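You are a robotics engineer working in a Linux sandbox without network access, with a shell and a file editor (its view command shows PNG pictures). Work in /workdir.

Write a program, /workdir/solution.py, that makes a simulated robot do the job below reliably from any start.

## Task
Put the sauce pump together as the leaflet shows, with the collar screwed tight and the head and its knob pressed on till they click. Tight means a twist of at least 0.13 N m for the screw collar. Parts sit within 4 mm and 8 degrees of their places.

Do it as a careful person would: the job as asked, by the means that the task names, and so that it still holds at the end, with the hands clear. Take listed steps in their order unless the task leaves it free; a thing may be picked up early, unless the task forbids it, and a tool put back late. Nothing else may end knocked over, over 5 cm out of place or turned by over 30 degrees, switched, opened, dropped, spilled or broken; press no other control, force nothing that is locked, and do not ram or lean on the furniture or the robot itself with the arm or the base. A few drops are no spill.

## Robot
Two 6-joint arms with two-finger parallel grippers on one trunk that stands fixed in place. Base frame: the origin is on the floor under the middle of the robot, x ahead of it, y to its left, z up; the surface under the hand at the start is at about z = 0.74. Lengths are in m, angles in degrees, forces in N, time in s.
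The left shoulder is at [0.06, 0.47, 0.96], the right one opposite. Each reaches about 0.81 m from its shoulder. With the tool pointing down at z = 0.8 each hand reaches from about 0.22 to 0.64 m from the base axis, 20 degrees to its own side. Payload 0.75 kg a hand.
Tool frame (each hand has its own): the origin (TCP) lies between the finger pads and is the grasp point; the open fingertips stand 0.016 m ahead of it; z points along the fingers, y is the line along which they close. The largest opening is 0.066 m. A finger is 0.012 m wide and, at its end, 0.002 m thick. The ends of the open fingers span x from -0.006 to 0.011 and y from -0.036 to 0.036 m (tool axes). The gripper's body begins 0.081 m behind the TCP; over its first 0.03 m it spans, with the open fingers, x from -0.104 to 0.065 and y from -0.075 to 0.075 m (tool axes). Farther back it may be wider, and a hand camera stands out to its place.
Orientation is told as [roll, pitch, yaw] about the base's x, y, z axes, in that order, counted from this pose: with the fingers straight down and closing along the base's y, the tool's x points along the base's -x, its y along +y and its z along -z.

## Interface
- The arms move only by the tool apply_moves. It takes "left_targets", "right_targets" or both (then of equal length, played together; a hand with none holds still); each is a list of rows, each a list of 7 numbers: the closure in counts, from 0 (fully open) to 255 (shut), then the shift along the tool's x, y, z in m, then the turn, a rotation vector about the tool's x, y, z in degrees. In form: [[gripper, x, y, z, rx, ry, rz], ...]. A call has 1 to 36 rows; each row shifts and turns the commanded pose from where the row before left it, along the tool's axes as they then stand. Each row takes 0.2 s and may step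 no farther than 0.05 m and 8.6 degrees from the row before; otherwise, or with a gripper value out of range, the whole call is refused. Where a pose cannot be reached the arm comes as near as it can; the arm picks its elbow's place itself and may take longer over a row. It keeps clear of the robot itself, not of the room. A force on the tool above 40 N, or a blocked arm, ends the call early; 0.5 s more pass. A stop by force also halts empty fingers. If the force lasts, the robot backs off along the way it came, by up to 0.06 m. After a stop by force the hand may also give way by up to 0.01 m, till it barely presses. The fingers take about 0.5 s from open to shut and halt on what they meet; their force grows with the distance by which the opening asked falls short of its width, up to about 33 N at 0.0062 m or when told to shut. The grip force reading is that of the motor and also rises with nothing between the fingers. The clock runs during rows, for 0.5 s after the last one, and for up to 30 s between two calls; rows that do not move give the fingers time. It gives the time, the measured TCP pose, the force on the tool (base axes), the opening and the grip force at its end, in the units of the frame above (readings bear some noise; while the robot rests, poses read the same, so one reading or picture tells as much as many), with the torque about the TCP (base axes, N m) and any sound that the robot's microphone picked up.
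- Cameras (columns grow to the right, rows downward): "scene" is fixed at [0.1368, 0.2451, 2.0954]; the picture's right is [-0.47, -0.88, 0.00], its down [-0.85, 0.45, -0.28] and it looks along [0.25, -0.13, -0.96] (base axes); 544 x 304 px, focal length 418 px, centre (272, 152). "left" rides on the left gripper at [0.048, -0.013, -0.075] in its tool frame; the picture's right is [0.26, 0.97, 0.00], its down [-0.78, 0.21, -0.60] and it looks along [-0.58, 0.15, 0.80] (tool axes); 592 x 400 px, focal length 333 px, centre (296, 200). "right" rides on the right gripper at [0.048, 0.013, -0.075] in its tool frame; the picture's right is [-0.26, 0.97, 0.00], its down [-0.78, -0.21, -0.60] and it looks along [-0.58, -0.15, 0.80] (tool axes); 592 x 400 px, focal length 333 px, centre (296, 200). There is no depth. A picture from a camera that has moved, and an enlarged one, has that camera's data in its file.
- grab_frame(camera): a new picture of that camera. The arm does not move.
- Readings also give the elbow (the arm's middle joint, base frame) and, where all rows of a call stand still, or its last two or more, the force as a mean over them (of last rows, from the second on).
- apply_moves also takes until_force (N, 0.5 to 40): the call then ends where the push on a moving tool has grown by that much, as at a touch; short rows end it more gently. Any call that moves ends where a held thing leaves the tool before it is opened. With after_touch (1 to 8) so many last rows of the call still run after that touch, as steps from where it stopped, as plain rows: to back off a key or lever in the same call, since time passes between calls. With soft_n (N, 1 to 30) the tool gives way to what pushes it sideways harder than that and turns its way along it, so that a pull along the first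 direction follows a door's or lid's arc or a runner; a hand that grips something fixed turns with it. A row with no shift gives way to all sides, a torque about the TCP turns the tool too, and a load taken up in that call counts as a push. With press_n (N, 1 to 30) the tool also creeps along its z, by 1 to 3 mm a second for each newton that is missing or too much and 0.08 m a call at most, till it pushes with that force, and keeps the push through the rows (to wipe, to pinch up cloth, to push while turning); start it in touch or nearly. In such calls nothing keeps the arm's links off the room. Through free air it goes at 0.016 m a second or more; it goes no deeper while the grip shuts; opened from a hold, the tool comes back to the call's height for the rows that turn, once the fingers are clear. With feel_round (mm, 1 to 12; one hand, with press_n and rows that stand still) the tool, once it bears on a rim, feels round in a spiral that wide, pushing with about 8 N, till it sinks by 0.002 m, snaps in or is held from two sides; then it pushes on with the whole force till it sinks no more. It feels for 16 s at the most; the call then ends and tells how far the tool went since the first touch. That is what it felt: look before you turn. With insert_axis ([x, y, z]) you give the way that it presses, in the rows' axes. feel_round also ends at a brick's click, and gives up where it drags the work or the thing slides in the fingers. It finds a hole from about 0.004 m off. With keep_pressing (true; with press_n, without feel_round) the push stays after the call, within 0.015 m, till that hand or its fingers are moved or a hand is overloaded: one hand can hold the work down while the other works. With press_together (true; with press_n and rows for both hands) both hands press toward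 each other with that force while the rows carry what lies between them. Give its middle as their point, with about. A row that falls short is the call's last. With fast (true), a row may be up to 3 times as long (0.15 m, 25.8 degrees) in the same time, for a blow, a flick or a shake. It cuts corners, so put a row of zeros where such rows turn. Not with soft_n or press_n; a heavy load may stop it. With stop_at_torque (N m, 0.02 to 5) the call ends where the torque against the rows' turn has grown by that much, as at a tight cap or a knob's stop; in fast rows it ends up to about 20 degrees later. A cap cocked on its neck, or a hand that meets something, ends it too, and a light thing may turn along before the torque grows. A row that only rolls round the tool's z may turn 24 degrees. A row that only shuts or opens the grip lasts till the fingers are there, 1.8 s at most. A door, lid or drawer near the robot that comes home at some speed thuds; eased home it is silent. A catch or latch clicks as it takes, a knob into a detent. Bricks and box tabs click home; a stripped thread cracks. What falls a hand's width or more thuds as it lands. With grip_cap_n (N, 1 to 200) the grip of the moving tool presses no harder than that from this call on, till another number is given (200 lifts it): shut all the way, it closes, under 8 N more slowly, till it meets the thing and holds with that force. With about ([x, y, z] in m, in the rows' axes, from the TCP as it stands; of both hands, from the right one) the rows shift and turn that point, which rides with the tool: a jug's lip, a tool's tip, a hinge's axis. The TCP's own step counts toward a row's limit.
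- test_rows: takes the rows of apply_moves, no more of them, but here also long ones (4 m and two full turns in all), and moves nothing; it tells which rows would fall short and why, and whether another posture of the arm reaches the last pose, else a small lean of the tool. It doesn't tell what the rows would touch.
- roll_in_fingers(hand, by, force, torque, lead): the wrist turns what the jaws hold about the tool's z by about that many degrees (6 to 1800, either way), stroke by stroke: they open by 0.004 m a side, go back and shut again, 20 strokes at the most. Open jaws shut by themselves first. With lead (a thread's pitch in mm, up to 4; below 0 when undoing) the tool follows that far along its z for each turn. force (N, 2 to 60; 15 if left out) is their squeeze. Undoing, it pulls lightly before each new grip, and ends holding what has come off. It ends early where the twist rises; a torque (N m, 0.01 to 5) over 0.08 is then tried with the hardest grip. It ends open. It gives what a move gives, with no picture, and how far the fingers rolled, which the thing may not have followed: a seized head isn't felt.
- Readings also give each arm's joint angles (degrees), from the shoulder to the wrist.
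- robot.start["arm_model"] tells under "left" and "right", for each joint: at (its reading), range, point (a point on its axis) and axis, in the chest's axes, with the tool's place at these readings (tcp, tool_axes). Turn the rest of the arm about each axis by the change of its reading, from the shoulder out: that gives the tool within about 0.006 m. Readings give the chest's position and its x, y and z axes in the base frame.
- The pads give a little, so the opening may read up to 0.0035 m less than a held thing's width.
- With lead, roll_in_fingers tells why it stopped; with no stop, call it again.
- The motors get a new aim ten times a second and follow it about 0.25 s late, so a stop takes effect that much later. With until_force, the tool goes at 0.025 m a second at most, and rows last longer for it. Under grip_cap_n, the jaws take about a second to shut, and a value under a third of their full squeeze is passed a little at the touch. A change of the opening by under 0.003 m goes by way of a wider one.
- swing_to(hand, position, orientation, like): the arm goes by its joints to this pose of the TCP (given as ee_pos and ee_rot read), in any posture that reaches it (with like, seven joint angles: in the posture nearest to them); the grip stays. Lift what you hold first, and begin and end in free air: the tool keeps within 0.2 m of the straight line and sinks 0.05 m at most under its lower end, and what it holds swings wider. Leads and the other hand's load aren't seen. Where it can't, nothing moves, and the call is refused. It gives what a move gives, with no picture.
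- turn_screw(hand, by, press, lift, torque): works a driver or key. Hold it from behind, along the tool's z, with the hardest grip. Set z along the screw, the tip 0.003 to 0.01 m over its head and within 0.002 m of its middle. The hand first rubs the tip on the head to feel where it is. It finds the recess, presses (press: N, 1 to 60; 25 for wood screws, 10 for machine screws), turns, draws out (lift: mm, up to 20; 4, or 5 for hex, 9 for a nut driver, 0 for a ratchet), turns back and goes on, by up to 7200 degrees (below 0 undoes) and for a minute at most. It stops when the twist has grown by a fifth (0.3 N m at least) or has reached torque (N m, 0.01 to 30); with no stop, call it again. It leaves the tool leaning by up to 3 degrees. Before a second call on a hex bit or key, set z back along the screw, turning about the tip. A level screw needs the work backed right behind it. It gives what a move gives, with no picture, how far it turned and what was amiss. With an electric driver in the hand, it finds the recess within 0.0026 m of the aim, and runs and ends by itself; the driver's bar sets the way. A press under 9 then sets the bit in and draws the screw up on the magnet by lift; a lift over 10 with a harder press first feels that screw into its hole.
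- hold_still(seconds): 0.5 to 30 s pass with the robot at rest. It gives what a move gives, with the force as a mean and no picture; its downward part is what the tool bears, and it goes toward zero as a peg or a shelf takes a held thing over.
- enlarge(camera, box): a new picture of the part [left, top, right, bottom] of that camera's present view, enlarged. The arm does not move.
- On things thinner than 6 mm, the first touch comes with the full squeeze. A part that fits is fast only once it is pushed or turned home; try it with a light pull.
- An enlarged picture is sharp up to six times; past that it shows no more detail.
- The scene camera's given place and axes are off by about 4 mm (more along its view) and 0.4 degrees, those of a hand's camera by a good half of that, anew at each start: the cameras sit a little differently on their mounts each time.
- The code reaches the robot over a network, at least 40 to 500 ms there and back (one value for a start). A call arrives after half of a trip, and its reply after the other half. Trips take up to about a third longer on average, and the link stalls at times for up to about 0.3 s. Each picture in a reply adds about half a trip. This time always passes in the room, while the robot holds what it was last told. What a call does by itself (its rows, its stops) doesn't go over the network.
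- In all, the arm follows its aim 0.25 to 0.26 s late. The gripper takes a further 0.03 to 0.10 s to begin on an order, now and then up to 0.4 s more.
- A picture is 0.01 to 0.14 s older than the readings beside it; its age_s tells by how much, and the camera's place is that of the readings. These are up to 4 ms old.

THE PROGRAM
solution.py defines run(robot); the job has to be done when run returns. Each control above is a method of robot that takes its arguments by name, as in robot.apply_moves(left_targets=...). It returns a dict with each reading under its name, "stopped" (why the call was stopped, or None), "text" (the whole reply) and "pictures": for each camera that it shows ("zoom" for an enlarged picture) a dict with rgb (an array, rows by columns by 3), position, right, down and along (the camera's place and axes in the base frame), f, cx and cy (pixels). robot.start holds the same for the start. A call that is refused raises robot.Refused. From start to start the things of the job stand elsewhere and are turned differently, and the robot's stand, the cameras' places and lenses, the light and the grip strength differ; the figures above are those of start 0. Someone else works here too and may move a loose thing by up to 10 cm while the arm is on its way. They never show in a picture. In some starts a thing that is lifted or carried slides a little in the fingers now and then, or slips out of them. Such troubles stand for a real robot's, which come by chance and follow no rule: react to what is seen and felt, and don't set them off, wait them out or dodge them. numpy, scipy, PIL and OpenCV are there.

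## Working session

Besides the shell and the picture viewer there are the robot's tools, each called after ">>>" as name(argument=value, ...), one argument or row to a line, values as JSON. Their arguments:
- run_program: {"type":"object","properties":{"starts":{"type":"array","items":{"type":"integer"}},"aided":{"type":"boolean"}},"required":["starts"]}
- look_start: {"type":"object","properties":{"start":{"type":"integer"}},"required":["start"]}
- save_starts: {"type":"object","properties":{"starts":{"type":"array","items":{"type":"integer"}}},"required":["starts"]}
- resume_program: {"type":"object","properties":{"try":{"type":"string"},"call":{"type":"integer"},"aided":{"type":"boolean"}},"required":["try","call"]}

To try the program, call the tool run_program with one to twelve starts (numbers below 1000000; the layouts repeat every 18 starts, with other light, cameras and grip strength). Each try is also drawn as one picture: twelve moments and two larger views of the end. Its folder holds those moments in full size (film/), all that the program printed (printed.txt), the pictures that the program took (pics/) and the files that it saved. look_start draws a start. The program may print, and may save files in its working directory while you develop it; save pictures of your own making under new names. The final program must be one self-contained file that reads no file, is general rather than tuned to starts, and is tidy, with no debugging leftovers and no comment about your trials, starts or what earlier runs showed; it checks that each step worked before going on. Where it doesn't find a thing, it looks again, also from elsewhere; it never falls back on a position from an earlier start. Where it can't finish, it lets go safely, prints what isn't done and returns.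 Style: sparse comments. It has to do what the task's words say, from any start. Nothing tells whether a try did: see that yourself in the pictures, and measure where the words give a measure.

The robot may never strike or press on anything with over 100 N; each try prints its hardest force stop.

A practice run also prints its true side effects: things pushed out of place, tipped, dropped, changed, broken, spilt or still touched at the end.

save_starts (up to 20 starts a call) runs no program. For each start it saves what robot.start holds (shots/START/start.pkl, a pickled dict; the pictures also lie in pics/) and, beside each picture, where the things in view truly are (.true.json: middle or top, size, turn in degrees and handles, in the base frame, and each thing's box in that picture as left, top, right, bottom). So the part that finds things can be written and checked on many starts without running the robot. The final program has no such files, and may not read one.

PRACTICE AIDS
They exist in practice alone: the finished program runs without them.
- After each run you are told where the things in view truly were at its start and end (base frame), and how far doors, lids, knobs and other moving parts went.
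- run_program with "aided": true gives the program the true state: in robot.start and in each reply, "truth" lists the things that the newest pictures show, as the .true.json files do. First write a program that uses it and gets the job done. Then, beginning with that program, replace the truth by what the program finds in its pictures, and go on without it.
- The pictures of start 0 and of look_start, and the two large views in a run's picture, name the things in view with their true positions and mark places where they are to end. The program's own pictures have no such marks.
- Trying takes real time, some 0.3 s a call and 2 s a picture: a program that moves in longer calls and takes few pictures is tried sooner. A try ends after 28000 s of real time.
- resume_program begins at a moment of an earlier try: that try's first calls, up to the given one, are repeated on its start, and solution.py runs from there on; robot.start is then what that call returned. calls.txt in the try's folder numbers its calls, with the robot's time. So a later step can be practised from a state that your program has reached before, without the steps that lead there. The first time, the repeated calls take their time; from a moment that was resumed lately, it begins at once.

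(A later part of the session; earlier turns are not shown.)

```bash
cd /workdir && cat src/c_shapes.py; cat src/e_find.py
```

```text
# ---------------------------------------------------------------- shapes

def frame(axis):
    """Axes whose z is the given one, turned as little as may be from the base's."""
    turn = np.cross(UP, unit(axis))
    return rot((unit(turn) if norm(turn) > 1e-6 else np.eye(3)[0]) * np.radians(angle(UP, axis)))


def around(r, z, t):
    return np.stack(np.broadcast_arrays(r * np.cos(t), r * np.sin(t), z), -1)


class Turned:
    """A body of revolution. Its outline is (radius, height) in mm, outward from the bottom, inward at the top."""

    def __init__(self, outline, colour, rings=(), base=(0, 0, 0), axis=UP, rough=0):
        self.outline = np.array(outline, float) / 1000
        self.colour, self.rings, self.rough = colour, rings, rough / 1000
        self.base, self.R = np.array(base) / 1000, frame(axis)
        self.section = np.zeros((640, 340), np.uint8)
        cv2.fillPoly(self.section, [np.round(self.outline * 5000 + [0, 5]).astype(np.int32)], 1)

    def holds(self, P):
        P = (P - self.base) @ self.R * 5000
        return self.section[np.clip(P[..., 2] + 5.5, 0, 639).astype(int),
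                            np.minimum(np.hypot(P[..., 0], P[..., 1]) + 0.5, 339).astype(int)] > 0

    def faces(self):
        for a, b in zip(self.outline, np.roll(self.outline, -1, 0)):
            if a[0] or b[0]:
                yield a, b, unit([b[1] - a[1], a[0] - b[0]])

    def skin(self, step):
        """Points spread over the surface, and their normals."""
        P, N = [], []
        for a, b, n in self.faces():
            rows = max(round(norm(b - a) / step), 1)
            for k in range(rows):
                r, z = a + (b - a) * (k + 0.5) / rows
                count = round(2 * np.pi * r * norm(b - a) / rows / step ** 2)
                t = (np.arange(count) + 0.38 * k) * 2 * np.pi / max(count, 1)
                P.append(around(r, z, t))
                N.append(around(*n, t))
        return np.concatenate(P) @ self.R.T + self.base, np.concatenate(N) @ self.R.T

    def edges(self, eye, step):
        """Points on the rims and on the sides' outline as seen from eye: tangents, normals, roughness."""
        eye, out = (eye - self.base) @ self.R, []
        for i in self.rings:
            corner = self.outline[i]
            t = np.linspace(0, 2 * np.pi, int(np.clip(2 * np.pi * corner[0] / step, 12, 90)), endpoint=False)
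            way = unit(corner - self.outline[i - 1]) + unit(self.outline[(i + 1) % len(self.outline)] - corner)
            out.append((around(*corner, t), around(1, 0, t + np.pi / 2), around(*unit([way[1], -way[0]]), t), 0))
        for a, b, n in self.faces():
            reach = n[0] * norm(eye[:2])
            lean = a @ n - eye[2] * n[1]
            if reach > abs(lean) and norm(b - a) > 0.003:
                count = int(min(norm(b - a) / step + 1, 40))
                r, z = (a + (b - a) * (np.arange(count)[:, None] + 0.5) / count).T
                for sign in (-1, 1):
                    t = np.full(count, np.arctan2(eye[1], eye[0]) + sign * np.arccos(lean / reach))
                    out.append((around(r, z, t), around(*unit(b - a), t), around(*n, t), self.rough))
        return [(P @ self.R.T + self.base, T @ self.R.T, N @ self.R.T, np.full(len(P), k)) for P, T, N, k in out]


class Ball(Turned):
    def __init__(self, radius, colour):
        t = np.linspace(0, np.pi, 11)
        super().__init__(radius * np.stack([np.sin(t).round(6), 1 - np.cos(t)], 1), colour)
        self.radius = radius / 1000

    def edges(self, eye, step):
        t = np.linspace(0, 2 * np.pi, 32, endpoint=False)
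        sight = eye - self.radius * UP
        R, lean = frame(sight), self.radius / norm(sight)
        N = around(np.sqrt(1 - lean ** 2), lean, t) @ R.T
        return [(self.radius * (N + UP), around(1, 0, t + np.pi / 2) @ R.T, N, 0 * t)]


class Shape:
    """A part's pieces, about the z axis with the origin in the middle of its underside."""

    def __init__(self, *pieces):
        self.pieces = pieces
        corners = np.concatenate([around(*p.outline.T[:, :, None], np.arange(24) * np.pi / 12).reshape(-1, 3)
                                  @ p.R.T + p.base for p in pieces])
        self.corners = corners
        self.height = corners[:, 2].max()
        self.middle = UP * self.height / 2
        self.size = norm(corners - self.middle).max()
        self.cloud = np.concatenate([p.skin(0.003 + self.size / 20)[0] for p in pieces])
        self.skins = [(p.colour, *p.skin(0.002 + self.size / 25)) for p in pieces]

    def holds(self, P):
        return np.any([p.holds(P) for p in self.pieces], 0)

    def hides(self, P, eye):
        d = unit(eye - P)
        mid = ((self.middle - P) * d).sum(1)
        half = self.size ** 2 - norm(P + d * mid[:, None] - self.middle) ** 2
        half = np.sqrt(np.maximum(half, 0))
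        near, hidden = (half > 0) & (mid + half > 0), np.zeros(len(P), bool)
        first, last = np.maximum(mid - half, 0)[near, None], (mid + half)[near, None]
        s = first + (last - first) * np.linspace(0.03, 1, 48) ** 1.5
        hidden[near] = self.holds(P[near, None] + d[near, None] * s[..., None]).any(1)
        return hidden


SHAPES = {
    "crock": Shape(Turned([(0, 0), (57, 0), (59.8, 5), (60, 62), (57.2, 76), (23.4, 84.6), (24.15, 108), (17.5, 108),
                           (16.3, 106.8), (16.3, 4), (0, 4)], "cream", (4, 5, 6, 8))),
    "barrel": Shape(Turned([(0, 0), (15.8, 0.6), (15.8, 92), (22.5, 92), (22.5, 96), (15.8, 96), (15.8, 112),
                            (13.5, 112), (12.8, 4), (0, 4)], "pale", (1, 3, 4, 5, 6, 7))),
    "ball": Shape(Ball(8, "blue")),
    "spring": Shape(Turned([(8.9, 0), (11.3, 0), (11.3, 60), (8.9, 60)], "pale", (0, 1, 2, 3), rough=4.4)),
    "plunger": Shape(Turned([(0, 0), (12, 0.3), (12, 17.6), (0, 17.6)], "black", (1, 2)),
                     Turned([(0, 17), (6, 17), (6, 99), (5, 100), (0, 100)], "chrome", (3,))),
    "collar": Shape(Turned([(24.5, 0), (29, 0), (29, 24.6), (21, 24.6), (21, 40.5), (19.5, 42), (6.9, 42),
                            (6.9, 37), (24.5, 21)], "black", (0, 1, 2, 3, 5, 6))),
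    "head": Shape(Turned([(6, 0), (15, 0), (15, 26), (5, 26), (5, 35), (4, 36), (0, 36), (0, 17), (6, 17)],
                         "chrome", (0, 1, 2, 3, 5)),
                  Turned([(0, 0), (4.2, 0), (4.2, 55), (0, 55)], "chrome", base=(14, 0, 20.4), axis=(1, 0, 0)),
                  Turned([(0, 0), (4.2, 0), (4.2, 13), (0, 13)], "chrome", (2,), base=(69.5, 0, 21), axis=(2, 0, -3))),
    "knob": Shape(Turned([(5, 0), (20, 0), (20, 14.8), (12, 19.3), (0, 20.3), (0, 10), (5, 10)], "red", (0, 1, 2))),
}


class Thing:
    """A part at a pose."""

    def __init__(self, name, p, R=np.eye(3)):
        self.name, self.shape = name, SHAPES[name]
        self.p, self.R = np.array(p, float), R

    def at(self, P):
        return self.p + P @ self.R.T

    def own(self, X):
        return (X - self.p) @ self.R

    def moved(self, shift=0, turn=np.eye(3), about=0):
        return Thing(self.name, about + turn @ (self.p - about) + shift, turn @ self.R)

    def turn_from(self, other):
        """The angle between two poses, as far as it shows."""
        return max(angle(self.R[:, k], other.R[:, k]) for k in {"head": (0, 2)}.get(self.name, (2,)))

    @property
    def axis(self):
        return self.R[:, 2]

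    @property
    def middle(self):
        return self.at(self.shape.middle)

    @property
    def top(self):
        return self.at(2 * self.shape.middle)

    def edges(self, eye, step, others=()):
        """Edge points that show from eye, their tangents and their roughness."""
        P, T, N, rough = map(np.concatenate, zip(*[e for p in self.shape.pieces for e in p.edges(self.own(eye), step)]))
        clear = unhidden(self.at(P + 0.0005 * N), eye, [self, *others])
        return self.at(P[clear]), T[clear] @ self.R.T, rough[clear]


def unhidden(X, eye, things):
    clear = np.ones(len(X), bool)
    for thing in things:
        clear[clear] = ~thing.shape.hides(thing.own(X[clear]), thing.own(eye))
    return clear


def box(x, y, z):
    return [(a, b, c) for a in x for b in y for c in z]


FINGER = np.array(box((-4.8, 4.8), (0, 2.2), (16,)) + box((-31,), (7, 20), (-58,)) + box((13,), (0, 18), (-20,))
                  + box((24,), (0, 32), (-42, -66)) + box((-25,), (7, 20), (-70,)))
CAMERA = box((65,), (-24, -2), (-80,)) + box((46, 54), (-24, -2), (-69, -92)) + box((18,), (-17, -9), (-78, -86))
HAND_PIECES = [np.array(corners) / 1000 for corners in (
    FINGER, FINGER * [1, -1, 1], box((-25, 18), (-74, 74), (-70, -97)), box((-32, 28), (-35, 35), (-97, -230)),
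    box((-115, -30), (-25, 25), (-88, -135)), CAMERA)]
HAND_PLANES = np.array([np.resize(np.unique(ConvexHull(c).equations.round(6), axis=0), (16, 4)) for c in HAND_PIECES])
HAND_SPREAD = np.array([0.5, -0.5, 0, 0, 0, 0])


class Hand:
    """The room that a gripper takes up."""

    def __init__(self, side, p, R, gap, pieces=6):
        self.p, self.R, self.gap, self.pieces = p, R, gap, pieces
        self.axes = R * [1, side, 1]

    def corners(self):
        spread = [c + [0, k * self.gap, 0] for c, k in zip(HAND_PIECES, HAND_SPREAD)]
        return self.p + np.concatenate(spread) @ self.axes.T

    def cloud(self):
        pieces = np.split(self.corners(), np.cumsum([len(c) for c in HAND_PIECES])[:-1])
        return np.concatenate([(c + (c[:, None] - c) * s).reshape(-1, 3) for c in pieces for s in (0.15, 0.4)])

    def beyond(self, X):
        planes = HAND_PLANES[:self.pieces]
        offset = planes[..., 3] - planes[..., 1] * HAND_SPREAD[:self.pieces, None] * self.gap
        return ((X - self.p) @ self.axes @ planes[..., :3].reshape(-1, 3).T).reshape(-1, *offset.shape) + offset

    def distance(self, X):
        return self.beyond(X).max(2).min(initial=1.0)

    def hides(self, X, eye, margin):
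        a, b = self.beyond(X) - margin, self.beyond(eye) - margin
        s = a / (a - b + 1e-12)
        return (np.where(b < a, s, 0).max(2) < np.where(b < a, 1, s).min(2).clip(max=1)).any(1)


# ---------------------------------------------------------------- fitting

def match(view, thing, reach, others=(), pose=None):
    """Model edge points with the picture's edges nearest to them: point, pixel, normal, strength."""
    eye = pose[0] if pose else view.p
    scale = view.scale(thing.middle)
    X, T, rough = thing.edges(eye, max(3 / scale, 0.001), others)
    seen = view.sees(X)
    found = [(X[k], *view.edges_near(X[k], T[k], max(reach * scale, 2), period, pose))
             for period in set(rough[seen]) for k in [seen & (rough == period)]]
    return [np.concatenate(column) for column in zip(*found)] if seen.sum() > 5 else None


def fit(views, loose, others=(), reaches=(0.002, 0.0015, 0.001)):
    """Moves things, and the cameras a little, till the models lie on the pictures' edges.

    loose holds (thing, pivot, doubt): how far, in mm and degrees, it may be off along and about the base's axes.
    Returns the things and, for each, the share of its edge that was found."""
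    doubt = np.concatenate([d for _, _, d in loose] + [v.doubt for v in views])
    doubt = doubt * np.tile([0.001] * 3 + [np.pi / 180] * 3, len(doubt) // 6)
    x = np.zeros(len(doubt))

    def placed():
        d = (x * doubt).reshape(-1, 6)
        return ([t.moved(k[:3], rot(k[3:]), pivot) for (t, pivot, _), k in zip(loose, d)],
                [(v.p + k[:3], rot(k[3:]) @ v.R) for v, k in zip(views, d[len(loose):])])

    for reach in reaches:
        things, poses = placed()
        rows, share = [], np.zeros((len(loose), 2))
        for i, thing in enumerate(things):
            pivot = loose[i][1] + (x * doubt)[6 * i:6 * i + 3]
            for j, (view, (eye, R)) in enumerate(zip(views, poses)):
                found = match(view, thing, reach, [*things[:i], *things[i + 1:], *others], (eye, R))
                if found is None:
                    continue
                X, u, n, strength = found
                D, scale = (X - eye) @ R, view.scale(thing.middle)
                noise = np.hypot(0.4, 0.00012 * scale)
                error = ((view.project(X, (eye, R)) - u) * n).sum(1) / noise
                pull = np.c_[n, -(n * D[:, :2]).sum(1) / D[:, 2]] @ R.T * view.f / D[:, 2:] / noise
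                J = np.zeros((len(X), len(x) // 6, 6))
                J[:, i] = np.c_[pull, np.cross(X - pivot, pull)]
                J[:, len(loose) + j] = -np.c_[pull, np.cross(X - eye, pull)]
                rows.append((J.reshape(len(X), -1) * doubt, error, strength * min(1, 30 / len(X)),
                             np.full(len(X), max(reach * scale / noise / 4, 1.2))))
                share[i] += [(strength / (1 + (error / 3) ** 4)).sum(), len(X)]
        if not rows:
            break
        J, error, weight, width = map(np.concatenate, zip(*rows))
        step = np.zeros(len(x))
        for ease in (3, 2, 1.4, 1, 1):
            w = weight / (1 + ((error + J @ step) / (ease * width)) ** 2) ** 2
            step = -np.linalg.solve((J.T * w) @ J + np.eye(len(x)), J.T @ (w * error) + x)
        x = x + step
    return placed()[0], share[:, 0] / np.maximum(share[:, 1], 20)


# ---------------------------------------------------------------- finding things

def first(pair):
    return pair[0]


def scan(view, thing, shifts, others=()):
    """For each shift: how much of the thing shows its colour, less how much of its surroundings does."""
    inside, outside, eye = [], [], thing.own(view.p)
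    step = 0.002 + thing.shape.size / 10
    P, _, N, _ = map(np.concatenate, zip(*[e for p in thing.shape.pieces for e in p.edges(eye, step)]))
    sight = unit(P - eye)
    P = P + 0.003 * unit(N - sight * (N * sight).sum(1)[:, None])
    rim = thing.at(P[~thing.shape.hides(P + sight * 2 * thing.shape.size, eye)])
    rim = rim[view.sees(rim)]
    for colour, P, N in thing.shape.skins:
        X, N = thing.at(P), N @ thing.R.T
        sight = unit(view.p - X)
        facing = (N * sight).sum(1)
        shows = facing > 0.3
        if colour == "chrome":
            colour, shows = "pale", shows & (2 * facing * N[:, 2] - sight[:, 2] > 0.1)
        X = (X + 0.0005 * N)[shows]
        X = X[unhidden(X, view.p, [thing, *others]) & view.sees(X)]
        for samples, points in ((inside, X[::len(X) // 80 + 1]), (outside, rim)):
            samples.append(view.at(view.likeness(colour), view.project(points + shifts[:, None])))
    inside, outside = np.concatenate(inside, 1), np.max(outside, 0)
    return inside.sum(1) / max(inside.shape[1], 5) - 0.6 * outside.sum(1) / max(outside.shape[1], 5)


def lies(name):
    """The ways in which a part can lie on a flat surface, the usual one first."""
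    def all_round(R, span=360):
        return [spin(2, yaw) @ R for yaw in range(0, span, 12)]

    upright, upturned, lying = [np.eye(3)], [spin(0, 180)], all_round(spin(1, 90))
    return {"crock": [upright], "ball": [upright],
            "barrel": [upright, all_round(spin(1, 85.8)), upturned],
            "spring": [upright, all_round(spin(1, 90), 180)],
            "plunger": [upright, all_round(spin(1, 94.2))],
            "collar": [upright, upturned, lying],
            "head": [all_round(np.eye(3)), all_round(spin(1, 8) @ spin(0, 90)),
                     all_round(spin(1, 8) @ spin(0, -90)), all_round(spin(1, 10) @ spin(0, 180))],
            "knob": [upright, upturned, lying]}[name]


class Table:
    """The board on the table, and what is known to stand there."""

    def __init__(self, board):
        self.board, self.things, self.stack = board, {}, ["crock"]
        self.mistaken, self.bare = [], []

    def beyond(self, X):
        """How far points lie outside the board's long and short edges."""
        return abs((X[..., :2] - self.board[:2]) @ spin(2, self.board[2])[:2, :2]) - BOARD_HALF

    def height(self, X):
        return np.where(self.beyond(X).max(-1) < 0, BOARD_Z, TABLE_Z)

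    def set_down(self, thing):
        X = thing.at(thing.shape.corners)
        return thing.moved(UP * (self.height(X) - X[:, 2]).max())

    def straddles(self, thing):
        """Whether it may be tipped over the board's edge."""
        cloud = thing.at(thing.shape.cloud)
        return self.beyond(cloud).max(1).min() < 0.002 and self.beyond(cloud.mean(0)).max() > -0.005

    def doubt(self, thing, shift=4):
        """How far the pose of a thing that rests here may be off."""
        if self.straddles(thing):
            return [shift, shift, 3, 8, 8, 8]
        lean = 0.3 if abs(thing.axis[2]) > 0.999 else 4
        return [shift, shift, 0.5 + lean / 3, lean, lean, 8]

    def leanings(self, thing):
        """The thing as it is and, at the board's edge, also tipped over that edge."""
        guesses = [thing]
        if self.straddles(thing):
            k = self.beyond(thing.middle).argmax()
            outward = spin(2, self.board[2])[:, k] * np.sign(thing.middle[k] - self.board[k])
            guesses += [self.set_down(thing.moved(0, rot(np.cross(UP, outward) * np.radians(tip)), thing.middle))
                        for tip in (8, 16, 28)]
        return guesses

    def note(self, thing):
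        """Keeps a thing's new pose; what is built on the crock goes along with it."""
        if thing.name == "crock" and "crock" in self.things:
            shift = (thing.p - self.things["crock"].p) * [1, 1, 0]
            self.things.update({n: t.moved(shift) for n, t in self.things.items() if n in self.stack})
        else:
            self.things[thing.name] = thing

    def others(self, name):
        return [thing for thing in self.things.values() if thing.name != name]

    def confirm(self, views, guesses, doubt=None):
        """Fits each guess to the pictures, and the best once more from all round. Returns its merit and pose."""
        def tried(guess):
            others = self.others(guess.name)
            (thing,), (share,) = fit(views, [(guess, guess.middle, self.doubt(guess) if doubt is None else doubt)], others)
            colour = np.mean([scan(view, thing, np.zeros((1, 3)), others)[0] for view in views])
            whole = max(view.sees(thing.at(thing.shape.cloud)).mean() for view in views)
            return share * max(colour, 0) ** 0.5 * min(1, whole + 0.4), thing

        best = max(map(tried, guesses), key=first, default=(0, None))
        if best[0] > 0.2:
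            best = max([best] + [tried(best[1].moved(around(0.002, 0, k * np.pi / 3))) for k in range(6)], key=first)
        return best

    def best_shift(self, view, thing, half, step):
        shifts = grid(half, step, np.eye(3)[:2])
        shifts[:, 2] = self.height(thing.middle + shifts) - thing.at(thing.shape.corners)[:, 2].min()
        score = scan(view, thing, shifts)
        score *= np.where(self.beyond(thing.middle + shifts)[:, 1] > 0.015, 0.6, 1)
        for name, spot in self.mistaken:
            score[norm(thing.middle + shifts - spot) < 0.02] *= 0.3 if name == thing.name else 1
        return score.max(), thing.moved(shifts[score.argmax()])

    def search(self, view, name, spots):
        """Looks for a part round the spots, in every way that it can lie. Returns the best find's merit and pose."""
        shape, best = SHAPES[name], (0, None)
        colour = view.likeness(shape.pieces[0].colour.replace("chrome", "pale"))
        cell = grid(0.048, 0.002, np.eye(3)[:2]) + UP * 0.02
        spots = [spot for spot in spots if (view.at(colour, view.project(spot + cell)) > 0.7).sum() > 8]
        for lie in lies(name):
            peaks = [self.best_shift(view, self.set_down(Thing(name, spot - R @ shape.middle, R)), 0.04, 0.004)
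                     for spot in spots for R in lie]
            guesses = []
            for _, thing in [peak for peak in sorted(peaks, key=first, reverse=True)[:6] if peak[0] > 0.15]:
                turned = [thing.moved(0, spin(2, yaw), thing.middle) for yaw in (0, -3, 3, -6, 6)[:len(lie)]]
                guesses += self.leanings(max((self.best_shift(view, t, 0.005, 0.001) for t in turned), key=first)[1])
            merit, thing = self.confirm([view], guesses)
            best = max(best, (merit * (1 if best[1] is None else 0.9), thing), key=first)
            if best[0] > 0.62:
                break
        return best

    def blank(self, view, thing):
        """Takes a thing's colours out of a picture, so that nothing else is found there."""
        hull = cv2.convexHull(view.project(thing.at(thing.shape.corners)).round().astype(np.int32))
        for colour in ("red", "blue", "black", "cream", "pale"):
            cv2.fillConvexPoly(view.likeness(colour), hull, 0)

    def spots(self):
        return [np.array([self.board[0] + x, self.board[1] + y, BOARD_Z])
                for x in np.arange(-0.26, 0.15, 0.08) for y in np.arange(-0.4, 0.41, 0.08)]

    def find_bare(self, view):
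        """Notes the patches of the board on which nothing shows."""
        r, g, b = cv2.split(view.rgb)
        green = (g - r > 0.04 * (g + r)) & (g > b)
        spots = np.append(self.board[:2], BOARD_Z) + grid(0.36, 0.02, np.eye(3)[:2])
        patch = grid(0.033, 0.003, np.eye(3)[:2])
        self.bare = [spot for spot in spots[self.beyond(spots).max(1) < -0.035]
                     if view.at(green, view.project(spot + patch)).mean() > 0.97]
```

```bash
cd /workdir && cat src/f_plan.py; cat src/d_calib.py; cat layouts.txt | head -40
```

```text
# ---------------------------------------------------------------- planning

# Height at which a part is gripped, how far ahead of the TCP that lies, and its width there.
GRIPS = {"barrel": (0.1065, 0.010, 0.0316), "ball": (0.008, 0.0115, 0.016), "spring": (0.052, 0.008, 0.022),
         "plunger": (0.085, 0.008, 0.012), "collar": (0.019, 0.004, 0.058), "head": (0.018, 0.005, 0.03),
         "knob": (0.012, 0.0105, 0.04)}
# What a part goes into or onto, and its height over the crock's foot when it is let go.
SEATS = {"barrel": ("crock", 0.016), "ball": ("barrel", 0.131), "spring": ("barrel", 0.097),
         "plunger": ("barrel", 0.091), "collar": ("plunger", 0.1), "head": ("plunger", 0.171), "knob": ("head", 0.198)}
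HOVER = 0.022
NO_WAY = (np.inf, None, None)


def posture_cost(q):
    if not allowed(q):
        return np.inf
    margin = np.minimum(q - JOINT_LOW, JOINT_HIGH - q) / [15, 15, 28, 20, 26, 20]
    return (q[3] / 90) ** 2 + (q[5] / 120) ** 2 + 4 * (np.maximum(1 - margin, 0) ** 2).sum()


def open_gap(name):
    return min(GRIPS[name][2] + 0.02, OPENING)


def holds(thing):
    """Ways to have the part in the fingers, as its pose in the tool's frame."""
    height, ahead, _ = GRIPS[thing.name]
    azimuths = (-48, -32, -16, 0, 16, 32, 48, 156, 168, 180, 192, 204) if thing.name == "head" else (0,)
    tilts, rolls = [10, 20, 27, 32, 37, 42, 47, 52, 58, 65], [0]
    if thing.axis[2] < 0.7:
        tilts, rolls = tilts + [72, 78, 84, 90], [0, 180]
    return [Thing(thing.name, ahead * UP - height * R[2], R.T)
            for tilt, azimuth, roll in product(tilts, azimuths, rolls)
            for R in [tilted(azimuth, tilt) @ spin(2, roll)]]


def alike(thing):
    """The poses that can't be told from this one."""
    if thing.name == "head":
        return [thing]
    return [Thing(thing.name, thing.p, thing.R @ spin(2, yaw)) for yaw in range(0, 360, 10)]


class Room:
    """What a hand must keep clear of: things, hands, the table, the leaflet, the dish, the wall, the robot's stand."""

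    def __init__(self, table, things, hands=()):
        self.table = table
        self.points = np.concatenate([t.at(t.shape.cloud) for t in things] + [hand.cloud() for hand in hands])

    def clearance(self, hand, held=None):
        X = hand.corners()
        X = X[(X - hand.p) @ hand.R[:, 2] < 0]
        clear = hand.distance(self.points[norm(self.points - hand.p + 0.1 * hand.R[:, 2]) < 0.2])
        if held:
            load = held.moved(hand.p, hand.R)
            P, radius = load.own(self.points), norm(load.shape.corners[:, :2]).max()
            half = load.shape.height / 2
            clear = min(clear, np.maximum(norm(P[:, :2]) - radius, abs(P[:, 2] - half) - half).min())
            X = np.r_[X, load.at(load.shape.corners)]
        (x, y, z), board = X.T, self.table.board
        return min(clear, (z - self.table.height(X)).min(), (board[0] + 0.175 + 0.3 * (z - TABLE_Z) - x).min(),
                   (0.63 - y).min(), np.maximum(x - 0.188, z - 0.833).min(),
                   np.maximum(y - board[1] + 0.4, z - 0.78).min())

    def tool_for(self, thing, held, R):
        """Where the TCP goes for this hold, kept up off the table, and by how much it had to be raised."""
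        point = GRIPS[thing.name][0] * UP
        p = thing.at(point) - R @ held.at(point)
        tips = p + np.array(box((-0.005, 0.005), np.array([-0.5, 0.5]) * open_gap(thing.name), (0.016,))) @ R.T
        raised = max((self.table.height(tips) + 0.0025 - tips[:, 2]).max(), 0)
        return p + raised * UP, raised

    def handle(self, arm, held, poses, rise=0.05):
        """The best way to have the hand at one of the part's poses, with room to come and go: cost, pose, tool axes."""
        options = []
        for pose in poses:
            R = pose.R @ held.R.T
            if abs(R[2, 1]) < 0.5 and R[2, 2] < 0:
                p, raised = self.tool_for(pose, held, R)
                cost = posture_cost(arm.solve(p, R)) if raised < 0.005 else np.inf
                options.append((cost + 200 * raised + 20 * R[2, 1] ** 2, pose, p, R))
        best = NO_WAY
        for cost, pose, p, R in sorted(options, key=first):
            if cost >= best[0]:
                break
            stops = [p, p + rise * UP, p - 0.05 * R[:, 2] + 0.01 * UP]
            cost += sum(posture_cost(arm.solve(stop, R)) for stop in stops[1:]) / 4
            if cost < best[0]:
                clear = min(self.clearance(Hand(arm.side, stop, R, open_gap(pose.name))) for stop in stops)
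                if clear > 0.003:
                    best = min(best, (cost + 4 * max(1 - clear / 0.022, 0) ** 2, pose, R), key=first)
        return best


class Planner:
    """Chooses the arm and the hold for a part and, where one move won't do, a place to set it down in between."""

    def __init__(self, table, arms):
        self.table, self.arms = table, arms
        self.front, self.failed = 180, []

    def room(self, name):
        """The surroundings of a part that is handled; the fingers come close to the pump's upper parts by design."""
        snug = {name} | {"barrel", "collar", "head"} & set(self.table.stack)
        return Room(self.table, [thing for thing in self.table.things.values() if thing.name not in snug])

    def seat(self, name):
        return Thing(name, self.table.things["crock"].p + SEATS[name][1] * UP, spin(2, self.front))

    def seating(self, arm, held, room):
        seat = self.seat(held.name)
        rise = self.table.things[SEATS[held.name][0]].top[2] + HOVER + 0.02 - seat.p[2]
        if held.name != "head":
            return room.handle(arm, held, alike(seat), rise)
        turned = [(off, room.handle(arm, held, [seat.moved(0, spin(2, off), seat.p)], rise)) for off in range(-20, 21, 10)]
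        return min([(cost + (off / 20) ** 2, pose, R) for off, (cost, pose, R) in turned], key=first)

    def waysides(self, name):
        """Upright poses on free patches of the board, the patches that both arms reach well first."""
        points = Room(self.table, self.table.others(name)).points[:, :2]
        spots = [spot for spot in self.table.bare if norm(points - spot[:2]).min() > 0.055]
        spots.sort(key=lambda spot: max(norm(spot - shoulder(side)) for side in (1, -1)))
        chosen = []
        for spot in spots:
            if all(norm(spot - other) > 0.05 for other in chosen):
                chosen.append(spot)
        poses = [Thing(name, spot, spin(2, yaw)) for spot in chosen[:12] for yaw in range(0, 360 if name == "head" else 1, 30)]
        return [pose for pose in poses if norm(points - pose.at(np.array([0.06, 0, 0]))[:2]).min() > 0.03 or name != "head"]

    def wayside(self, arm):
        """The best pose in which to set down what the arm holds."""
        room = self.room(arm.held.name)
        cost, pose = min([(room.handle(arm, arm.held, alike(pose))[0], pose) for pose in self.waysides(arm.held.name)],
                         key=first, default=NO_WAY[:2])
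        if cost == np.inf:
            raise Trouble("the %s can't be set down as it is held" % arm.held.name)
        return pose

    def onward(self, arm):
        """Where to set down a part that can't go to its seat as it is held, or None if it can."""
        return None if self.seating(arm, arm.held, self.room(arm.held.name))[0] < np.inf else self.wayside(arm)

    def plan(self, thing):
        """Returns the arm, the hold, the tool's axes for the grip, and the pose to set it down in (None: its seat)."""
        room = self.room(thing.name)

        def feasible(ways):
            return [(way, arm, held) for way, arm, held in ways if way[0] < np.inf]

        def best(ways, poses):
            return min([(way[0] + room.handle(arm, held, poses)[0], arm, held, way[2]) for way, arm, held in ways],
                       key=first, default=NO_WAY)

        picks = [((cost + 3 * sum(name == thing.name and by is arm and norm(rotvec(R @ S.T)) < 0.2
                                  for name, by, S in self.failed), pose, R), arm, held)
                 for (cost, pose, R), arm, held in feasible((room.handle(arm, held, alike(thing)), arm, held)
                                                            for arm in self.arms for held in holds(thing))]
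        cost, *choice = min([(way[0] + self.seating(arm, held, room)[0], arm, held, way[2], None)
                             for way, arm, held in picks], key=first, default=NO_WAY)
        if cost > 6 and picks:
            upright = Thing(thing.name, thing.p)
            ends = feasible((self.seating(arm, held, room), arm, held) for arm in self.arms for held in holds(upright))
            for onward, pose in sorted([(best(ends, alike(pose))[0], pose) for pose in self.waysides(thing.name)], key=first):
                if onward + 2 >= cost < np.inf:
                    break
                there, *way = best(picks, alike(pose))
                if min(onward, 30) + there + 2 < cost:
                    cost, choice = min(onward, 30) + there + 2, [*way, pose]
        if cost == np.inf:
            raise Trouble("no way to grip the %s" % thing.name)
        self.cost = cost
        return choice


# ---------------------------------------------------------------- calibration

ERROR_SIZES = np.array([3, 2, 2, 4, 3, 3, 4, 4, 4, 12, 12, 4, 0.3, 0.3, 0.3, 0.3, 0.3, 0.3])


def soften(error, width):
    return np.sign(error) * width * np.sqrt(np.log1p((error / width) ** 2))


def calibrate(arm, views, board, crock=None):
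    """Finds the arm's reading errors from the board's rim and the crock. Returns the typical miss in pixels."""
    rims = [view.rays(board_rim(view)) for view in views]
    x = np.append(arm.errors, [0, 0])

    def misses(x, marks):
        out = []
        for view, rays, mark in zip(views, rims, marks):
            eye, R = arm.camera(view.q, x[:-2])
            out.append(view.f * rim_error(eye, rays @ R.T, board))
            if mark:
                X, u, n, strength = mark
                out.append(((view.project(X + np.append(x[-2:], 0) / 1000, (eye, R)) - u) * n).sum(1) * strength)
        return np.concatenate(out)

    marks = [None] * len(views)
    for width, reach in ((20, 0), (6, 0), (2, 0), (1, 0.003), (0.7, 0.0015)):
        if reach and crock:
            marks = [match(view, crock, reach, pose=arm.camera(view.q, x[:-2])) for view in views]
        x = least_squares(lambda x: np.r_[0.6 * soften(misses(x, marks), width), x / np.append(ERROR_SIZES, [2, 2])],
                          x, method="lm", ftol=1e-4).x
    arm.errors = x[:-2]
    for view in views:
        view.p, view.R = arm.camera(view.q)
    return np.percentile(abs(misses(x, marks)), 70)


def true_up(view, board):
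    """Corrects the fixed camera's pose so that it shows the board where the board is taken to be."""
    rays, x = view.rays(board_rim(view)), np.zeros(6)

    def pose(x):
        return view.p + x[:3] * 0.006, rot(np.radians(x[3:] * 0.5)) @ view.R

    for width in (6, 2, 1):
        x = least_squares(lambda x: np.r_[soften(view.f * rim_error(pose(x)[0], rays @ pose(x)[1].T, board), width), x],
                          x, method="lm").x
    view.p, view.R = pose(x)


FINGER_EDGES = np.array([[(-5.6, 0.2, 13.8), (-20.6, 4.3, -28.8)], [(-3, 0, 16), (3, 0, 16)],
                         [(5.2, 2.9, 14.2), (10.4, 13.9, -11)]]) / 1000


def find_fingers(arm, views):
    """Finds where the camera sits relative to the fingertips. Returns the typical miss in pixels."""
    def outline(view):
        a, b = (np.concatenate([(FINGER_EDGES[:, k] + [0, view.gap / 2, 0]) * [1, s, 1] for s in (1, -1)]) for k in (0, 1))
        P = (a + (b - a) * np.linspace(0, 1, 10)[:, None, None]).reshape(-1, 3)
        R = view.R @ arm.mount_R.T
        return view.p + (P - arm.lens_p) @ R.T, np.tile(unit(b - a), (10, 1)) @ R.T, R

    shifts, contrast = grid(0.007, 0.001, np.eye(3)), 0
    for view in views:
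        X, T, R = outline(view)
        t = unit(view.project(X + T * 1e-4) - view.project(X))
        u, level = view.project(X - (shifts @ R.T)[:, None]), view.rgb.mean(2)
        one, other = (view.at(level, u + k * t[:, ::-1] * [1, -1]) for k in (2.5, -2.5))
        contrast = contrast + np.minimum(abs(one - other) / (one + other + 20), 0.5).mean(1)
    shift = shifts[contrast.argmax()]
    for reach in (4, 2):
        marks = [(view, X, R, *view.edges_near(X - R @ shift, T, reach)) for view in views for X, T, R in [outline(view)]]
        result = least_squares(lambda s: np.concatenate([((view.project(X - R @ s) - u) * n).sum(1) * strength
                                                         for view, X, R, u, n, strength in marks]),
                               shift, loss="cauchy", f_scale=0.5, x_scale=0.001)
        shift = result.x
    arm.mount_p = arm.lens_p + shift
    return np.percentile(abs(result.fun), 70)
0 [0.3507, 0.2276, 1.0445] [0.3345, -0.1154, 1.0278] [0.0002, -0.0001, 0.9599] [0.137 0.245 2.095] 417.6 333.2
     pump barrel [0.628, -0.06, 0.806] [0.045, 0.045, 0.112] 132.0 0 [0.75, 0.862]
     valve ball [0.549, 0.345, 0.758] [0.016, 0.016, 0.016] -34.0 0 [0.75, 0.766]
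     pump spring [0.343, 0.125, 0.77] [0.023, 0.022, 0.06] -33.0 0 [0.74, 0.8]
     pump plunger [0.535, 0.25, 0.8] [0.024, 0.024, 0.1] -90.0 0 [0.75, 0.85]
     screw collar [0.525, 0.169, 0.771] [0.058, 0.058, 0.042] -20.0 0 [0.75, 0.791]
     pump head [0.507, -0.213, 0.768] [0.03, 0.096, 0.036] -5.0 0 [0.75, 0.786]
     push knob [0.353, 0.001, 0.75] [0.04, 0.04, 0.02] 101.0 0 [0.74, 0.761]
     sauce crock [0.505, 0.01, 0.804] [0.12, 0.12, 0.108] -90.0 0 [0.75, 0.858]
     green prep board [0.535, 0.01, 0.749] [0.76, 0.32, 0.018] -90.0 0 [0.74, 0.758]
     brown drumette [0.47, -0.438, 0.758] [0.082, 0.036, 0.028] -176.0 0 [0.744, 0.772]
1 [0.3324, 0.2547, 1.0343] [0.2814, -0.0697, 1.0563] [0.0001, -0.0001, 0.9598] [0.249 0.386 1.771] 417.6 333.2
     pump barrel [0.64, 0.273, 0.806] [0.045, 0.045, 0.112] 2.0 0 [0.75, 0.862]
     valve ball [0.406, 0.333, 0.758] [0.016, 0.016, 0.016] 142.0 0 [0.75, 0.766]
     pump spring [0.478, 0.248, 0.78] [0.023, 0.022, 0.06] 99.0 0 [0.75, 0.81]
     pump plunger [0.535, 0.35, 0.8] [0.024, 0.024, 0.1] -90.0 0 [0.75, 0.85]
     screw collar [0.398, -0.173, 0.771] [0.058, 0.058, 0.042] -141.0 0 [0.75, 0.791]
     pump head [0.541, -0.19, 0.768] [0.03, 0.096, 0.036] -19.0 0 [0.75, 0.786]
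     push knob [0.586, -0.058, 0.76] [0.04, 0.04, 0.02] -31.0 0 [0.75, 0.77]
     sauce crock [0.505, 0.11, 0.804] [0.12, 0.12, 0.108] -90.0 0 [0.75, 0.858]
     green prep board [0.535, 0.11, 0.749] [0.76, 0.32, 0.018] -90.0 0 [0.74, 0.758]
2 [0.315, 0.162, 1.0604] [0.349, -0.0612, 1.0174] [-0.0, -0.0, 0.9601] [ 0.07  -0.034  1.752] 351.8 333.2
     pump barrel [0.305, 0.197, 0.759] [0.045, 0.045, 0.112] -87.0 86 [0.723, 0.795]
     valve ball [0.609, 0.26, 0.758] [0.016, 0.016, 0.016] 96.0 0 [0.75, 0.766]
     pump spring [0.56, 0.13, 0.78] [0.023, 0.022, 0.06] -56.0 0 [0.75, 0.81]
     pump plunger [0.535, 0.25, 0.8] [0.024, 0.024, 0.1] -90.0 0 [0.75, 0.85]
     screw collar [0.336, 0.071, 0.761] [0.058, 0.058, 0.042] -162.0 0 [0.74, 0.781]
     pump head [0.497, -0.333, 0.768] [0.03, 0.096, 0.036] -53.0 0 [0.75, 0.786]
     push knob [0.391, -0.075, 0.76] [0.04, 0.04, 0.02] -163.0 0 [0.75, 0.77]
     sauce crock [0.505, 0.01, 0.804] [0.12, 0.12, 0.108] -90.0 0 [0.75, 0.858]
     green prep board [0.535, 0.01, 0.749] [0.76, 0.32, 0.018] -90.0 0 [0.74, 0.758]
3 [0.331, 0.1267, 1.0495] [0.3363, -0.1116, 1.0468] [0.0, 0.0002, 0.9599] [ 0.364 -0.213  1.754] 285.4 333.2
     pump barrel [0.62, 0.329, 0.806] [0.045, 0.045, 0.112] -96.0 0 [0.75, 0.862]
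     valve ball [0.521, 0.215, 0.758] [0.016, 0.016, 0.016] -108.0 0 [0.75, 0.766]
     pump spring [0.387, 0.225, 0.77] [0.023, 0.022, 0.06] 2.0 0 [0.74, 0.8]
     pump plunger [0.585, 0.25, 0.8] [0.024, 0.024, 0.1] -90.0 0 [0.75, 0.85]
     screw collar [0.439, -0.182, 0.771] [0.058, 0.058, 0.042] -86.0 0 [0.75, 0.791]
     pump head [0.693, -0.06, 0.768] [0.03, 0.096, 0.036] 148.0 0 [0.75, 0.786]
     push knob [0.51, -0.242, 0.76] [0.04, 0.04, 0.02] -90.0 0 [0.75, 0.77]
     sauce crock [0.555, 0.01, 0.804] [0.12, 0.12, 0.108] -90.0 0 [0.75, 0.858]
```

```bash
cd /workdir && cat x4.py | tail -70; ls runs | tail -12; cut -c1-210 runs/031_start0/dbg.txt | tail -62
```

```text
def run(robot):
    robot,L,R=setup(robot); a=L
    try:
        a.grip=255; a.swing(a.q); a.fingers(.066,4); robot.grab_frame(camera='right'); print(robot.T('collar'))
        g=np.array([.507,.009,.868]); f=a.facing(g); T=35; S=45
        Rr=tilted(f,T); a.line(g-Rr[:,2]*.004+[0,0,.012],Rr)
        last=f; tight=0
        for k in range(12):
            g=np.array([.506,.01,.870-.001*min(k,9)]); cap,down=6,4
            Rr=tilted(f+S,T)
            a.follow(arc(a,g+[0,0,.012],last,f+S,T,step=8)+a.straight(g-Rr[:,2]*.004,Rr,.005,(g-Rr[:,2]*.004+[0,0,.012],Rr)))
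            a.fingers(0,2,grip_cap_n=cap); g0=(a.gap,a.reply['left_gripper_force'],a.reply['left_moment'])
            s=a.follow(arc(a,g,f+S,f-S,T,dz=-.001,step=6 if k<7 else 2.6),force=np.array([0,0,-down]),stop_at_torque=.17)
            m=a.reply['left_moment']
            print(k,g0,s,'az %.1f'%wrap(heading(a.R[:,2])-f),mm(a.p+a.R[:,2]*.004-g),a.gap,m,a.reply['left_wrist_force'],a.reply['time'])
            if s: print(a.reply['text'])
            a.fingers(.066,2); a.line(a.p+[0,0,.012]); last=heading(a.R[:,2])
            if k in (3,7,8,9,10,11): robot.grab_frame(camera='left'); print('     ',robot.T('collar'),robot.T('crock'),len(robot.log))
            if k>7 and (s or m[2]>.25): break
        a.line(a.p-a.R[:,2]*.05+[0,0,.03]); park(a); print(len(robot.log))
    finally: robot.save()
028_start2
029_start2
030_start0
030_start1
030_start4
030_start9
031_start0
031_start1
031_start2
031_start3
031_start6
031_start7
[135 p48]  lowered spring (-0.4 1.1 -2.3) [5.4, 6.3, -0.1]  sep 50
[140 p48]   LACK 9
[141 p49] CHECK spring True [0.76 0.93] high 0.0 true (-1.0 1.0 4.0) t0 crock 0.67 err(1.0 -9.4 -0.4) tilt 0/0
[144 p50]  sight plunger left 1 0.91 err(-0.3 -9.2 -0.5) tilt 1/0
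[146 p51]  sight plunger left 2 0.91 err(-0.0 -8.9 -0.8) tilt 1/0
[153 p51]  grasp plunger tilt 32 cost 0.9 gap 10.2 [ 19.  24.  96.  29.  37. -51.]
[161 p54]   in hand [0.73 0.74] (1.3 0.8 -1.1) 0.6
[161 p54]  measure [0.83 0.69 0.77] tip (-2.3 2.1 19.3) mid (-2.2 1.0 125.3) t1.1 true (-2.0 1.0 125.0) t1
[166 p56]   in hand [0.78 0.78] (-0.0 1.1 2.0) 0.3
[166 p56]  measure [0.88 0.7  0.73] tip (2.3 -0.9 3.5) mid (1.6 -1.1 109.5) t0.3 true (0.0 -2.0 111.0) t0
[171 p58]   in hand [0.79 0.79] (-0.1 -0.3 0.5) 0.1
[171 p58]  measure [0.89 0.72 0.74] tip (0.6 -0.8 7.2) mid (0.1 -1.2 113.2) t0.3 true (-2.0 -3.0 114.0) t0
[172 p58]  enter True (0.6 -0.8 7.2) (0.9 1.5 -5.0) 
[173 p58]  lowered plunger (0.3 1.8 -3.6) [4.9, -4.6, 1.6]  sep 51
[179 p59] CHECK plunger True 0.65 high -0.5 true (-1.0 0.0 84.0) t0 crock 0.65 err(1.4 -9.2 -0.5) tilt 0/0
[182 p60]  sight collar left 1 0.78 err(0.7 -9.1 -0.9) tilt 0/0
[184 p61]  sight collar left 2 0.76 err(-0.0 -8.9 -1.1) tilt 0/0
[188 p61]  grasp collar tilt 32 cost 2.4 gap 55.5 [ 25.  38.  86.  37.  40. -69.]
[196 p64]   in hand [0.74 0.74] (1.7 0.6 -1.1) 0.4
[196 p64]  measure [0.81 0.71 0.81] tip (-1.7 -0.2 22.6) mid (-1.5 0.1 93.6) t0.4 true (-1.0 0.0 93.0) t0
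[200 p66]   in hand [0.79 0.79] (-0.5 0.3 0.3) 0.1
[200 p66]  measure [0.83 0.39 0.84] tip (0.6 -0.5 3.9) mid (0.5 -0.2 74.9) t0.1 true (1.0 -1.0 75.0) t0
[201 p66]  enter True (0.6 -0.5 3.9) (0.7 1.1 -7.9) 
[206 p66]  lowered collar (1.1 -1.4 5.6) [5.4, -5.7, 15.2]  sep 50
[212 p67] CHECK collar True 0.74 high -1.7 true (0.0 0.0 67.0) t0 crock 0.69 err(1.6 -9.4 -0.5) tilt 0/0
[212 p67]  turn right [45. 89.  2.]
[214 p67]   LACK 7
[219 p68]  stroke 0.77 high 8.3 turned 87 gap 56.4 m 0.06  err(1.0 -9.7 -0.2) tilt 0/0 [0.505, 0.01, 0.87] -90.0
[226 p69]  stroke 0.77 high 7.4 turned 174 gap 56.2 m 0.14  err(1.0 -9.8 -0.1) tilt 0/0 [0.505, 0.01, 0.869] -90.0
[233 p70]  stroke 0.77 high 6.7 turned 261 gap 55.9 m 0.11  err(0.7 -9.9 0.2) tilt 0/0 [0.505, 0.01, 0.868] -90.0
[240 p71]  stroke 0.75 high 5.6 turned 347 gap 55.8 m 0.14  err(1.0 -9.2 0.1) tilt 0/0 [0.505, 0.009, 0.867] -91.0
[247 p72]  stroke 0.77 high 4.6 turned 433 gap 56.0 m 0.12  err(0.8 -10.1 0.1) tilt 0/0 [0.505, 0.009, 0.866] -91.0
[254 p73]  stroke 0.79 high 3.6 turned 520 gap 56.0 m 0.03  err(0.8 -9.3 0.1) tilt 0/0 [0.505, 0.008, 0.865] -91.0
[261 p74]  stroke 0.79 high 2.5 turned 607 gap 56.1 m 0.13  err(1.3 -9.3 -0.0) tilt 0/0 [0.504, 0.008, 0.864] -91.0
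[268 p75]  stroke 0.74 high 1.6 turned 693 gap 55.8 m 0.12  err(1.3 -9.7 0.1) tilt 0/0 [0.504, 0.008, 0.863] -91.0
[275 p76]  stroke 0.76 high 0.6 turned 781 gap 55.8 m 0.24  err(2.4 -3.9 0.1) tilt 0/0 [0.503, 0.002, 0.862] -99.0
[282 p77]  stroke 0.62 high 0.1 turned 870 gap 55.9 m 0.29  err(1.5 -0.5 -0.4) tilt 0/0 [0.503, -0.007, 0.862] -112.0
[289 p78]  stroke 0.32 high -1.1 turned 960 gap 51.2 m 0.42  err(15.7 10.7 -5.6) tilt 0/4 [0.488, -0.022, 0.866] -144.0
trouble: the collar is not where it was
[295 p79]   LACK 13
[304 p88] survey cro(1.0 -8.9 -0.5) kno(1.7 -10.3 0.1) hea(2.1 -8.9 -0.0) bar(1.6 -7.4 -0.2) plu(1.3 -9.3 -1.3) col(2.3 -7.3 -1.6)
[304 p88]  turn left [ 45.   2. -85.]
[306 p88]   LACK 13
[311 p89]  stroke 0.77 high -0.2 turned 87 gap 57.8 m 0.11  err(1.2 -9.3 -0.7) tilt 0/0 [0.494, -0.028, 0.862] -142.0
[318 p90]  stroke 0.79 high -0.2 turned 174 gap 57.6 m 0.37  err(1.3 -10.2 -0.7) tilt 0/0 [0.494, -0.027, 0.862] -144.0
[325 p91]  stroke 0.79 high -0.1 turned 262 gap 55.5 m 0.36  err(12.0 -12.3 -0.6) tilt 0/0 [0.483, -0.024, 0.862] -159.0
trouble: the collar is not where it was
[332 p92]   LACK 12
[341 p101] survey cro(0.8 -9.2 -0.5) kno(1.7 -10.3 0.1) hea(2.1 -8.9 -0.0) bar(-9.5 -3.8 -0.2) plu(1.2 -9.7 -1.3) col(2.2 -7.7 -0.6)
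[341 p101]  turn left [ 45.   1. -86.]
[343 p101]   LACK 12
[348 p102]  stroke 0.77 high -0.2 turned 89 gap 54.6 m 0.27  err(14.1 -12.4 -0.7) tilt 0/0 [0.47, -0.021, 0.862] -176.0
trouble: the collar is not where it was
[355 p103]   LACK 12
[364 p112] survey cro(0.9 -8.9 -0.5) kno(1.7 -10.3 0.1) hea(2.1 -8.9 -0.0) bar(-22.4 -1.5 -0.2) plu(1.3 -9.4 -1.3) col(2.3 -7.4 -0.7)
[364 p112]  turn left [ 45.   7. -80.]
[366 p112]   LACK 12
[371 p113]  stroke 0.78 high -0.2 turned 87 gap 56.5 m 0.43  err(2.3 -9.4 -0.7) tilt 0/0 [0.469, -0.022, 0.862] -177.0
[378 p114]  stroke 0.78 high -0.1 turned 176 gap 53.0 m 0.33  err(19.9 -14.2 -0.6) tilt 0/0 [0.451, -0.017, 0.862] 159.0
trouble: the collar is not where it was
not done: the collar is not where it was
END calls 382 pics 115 real 1565 cpu 134
```

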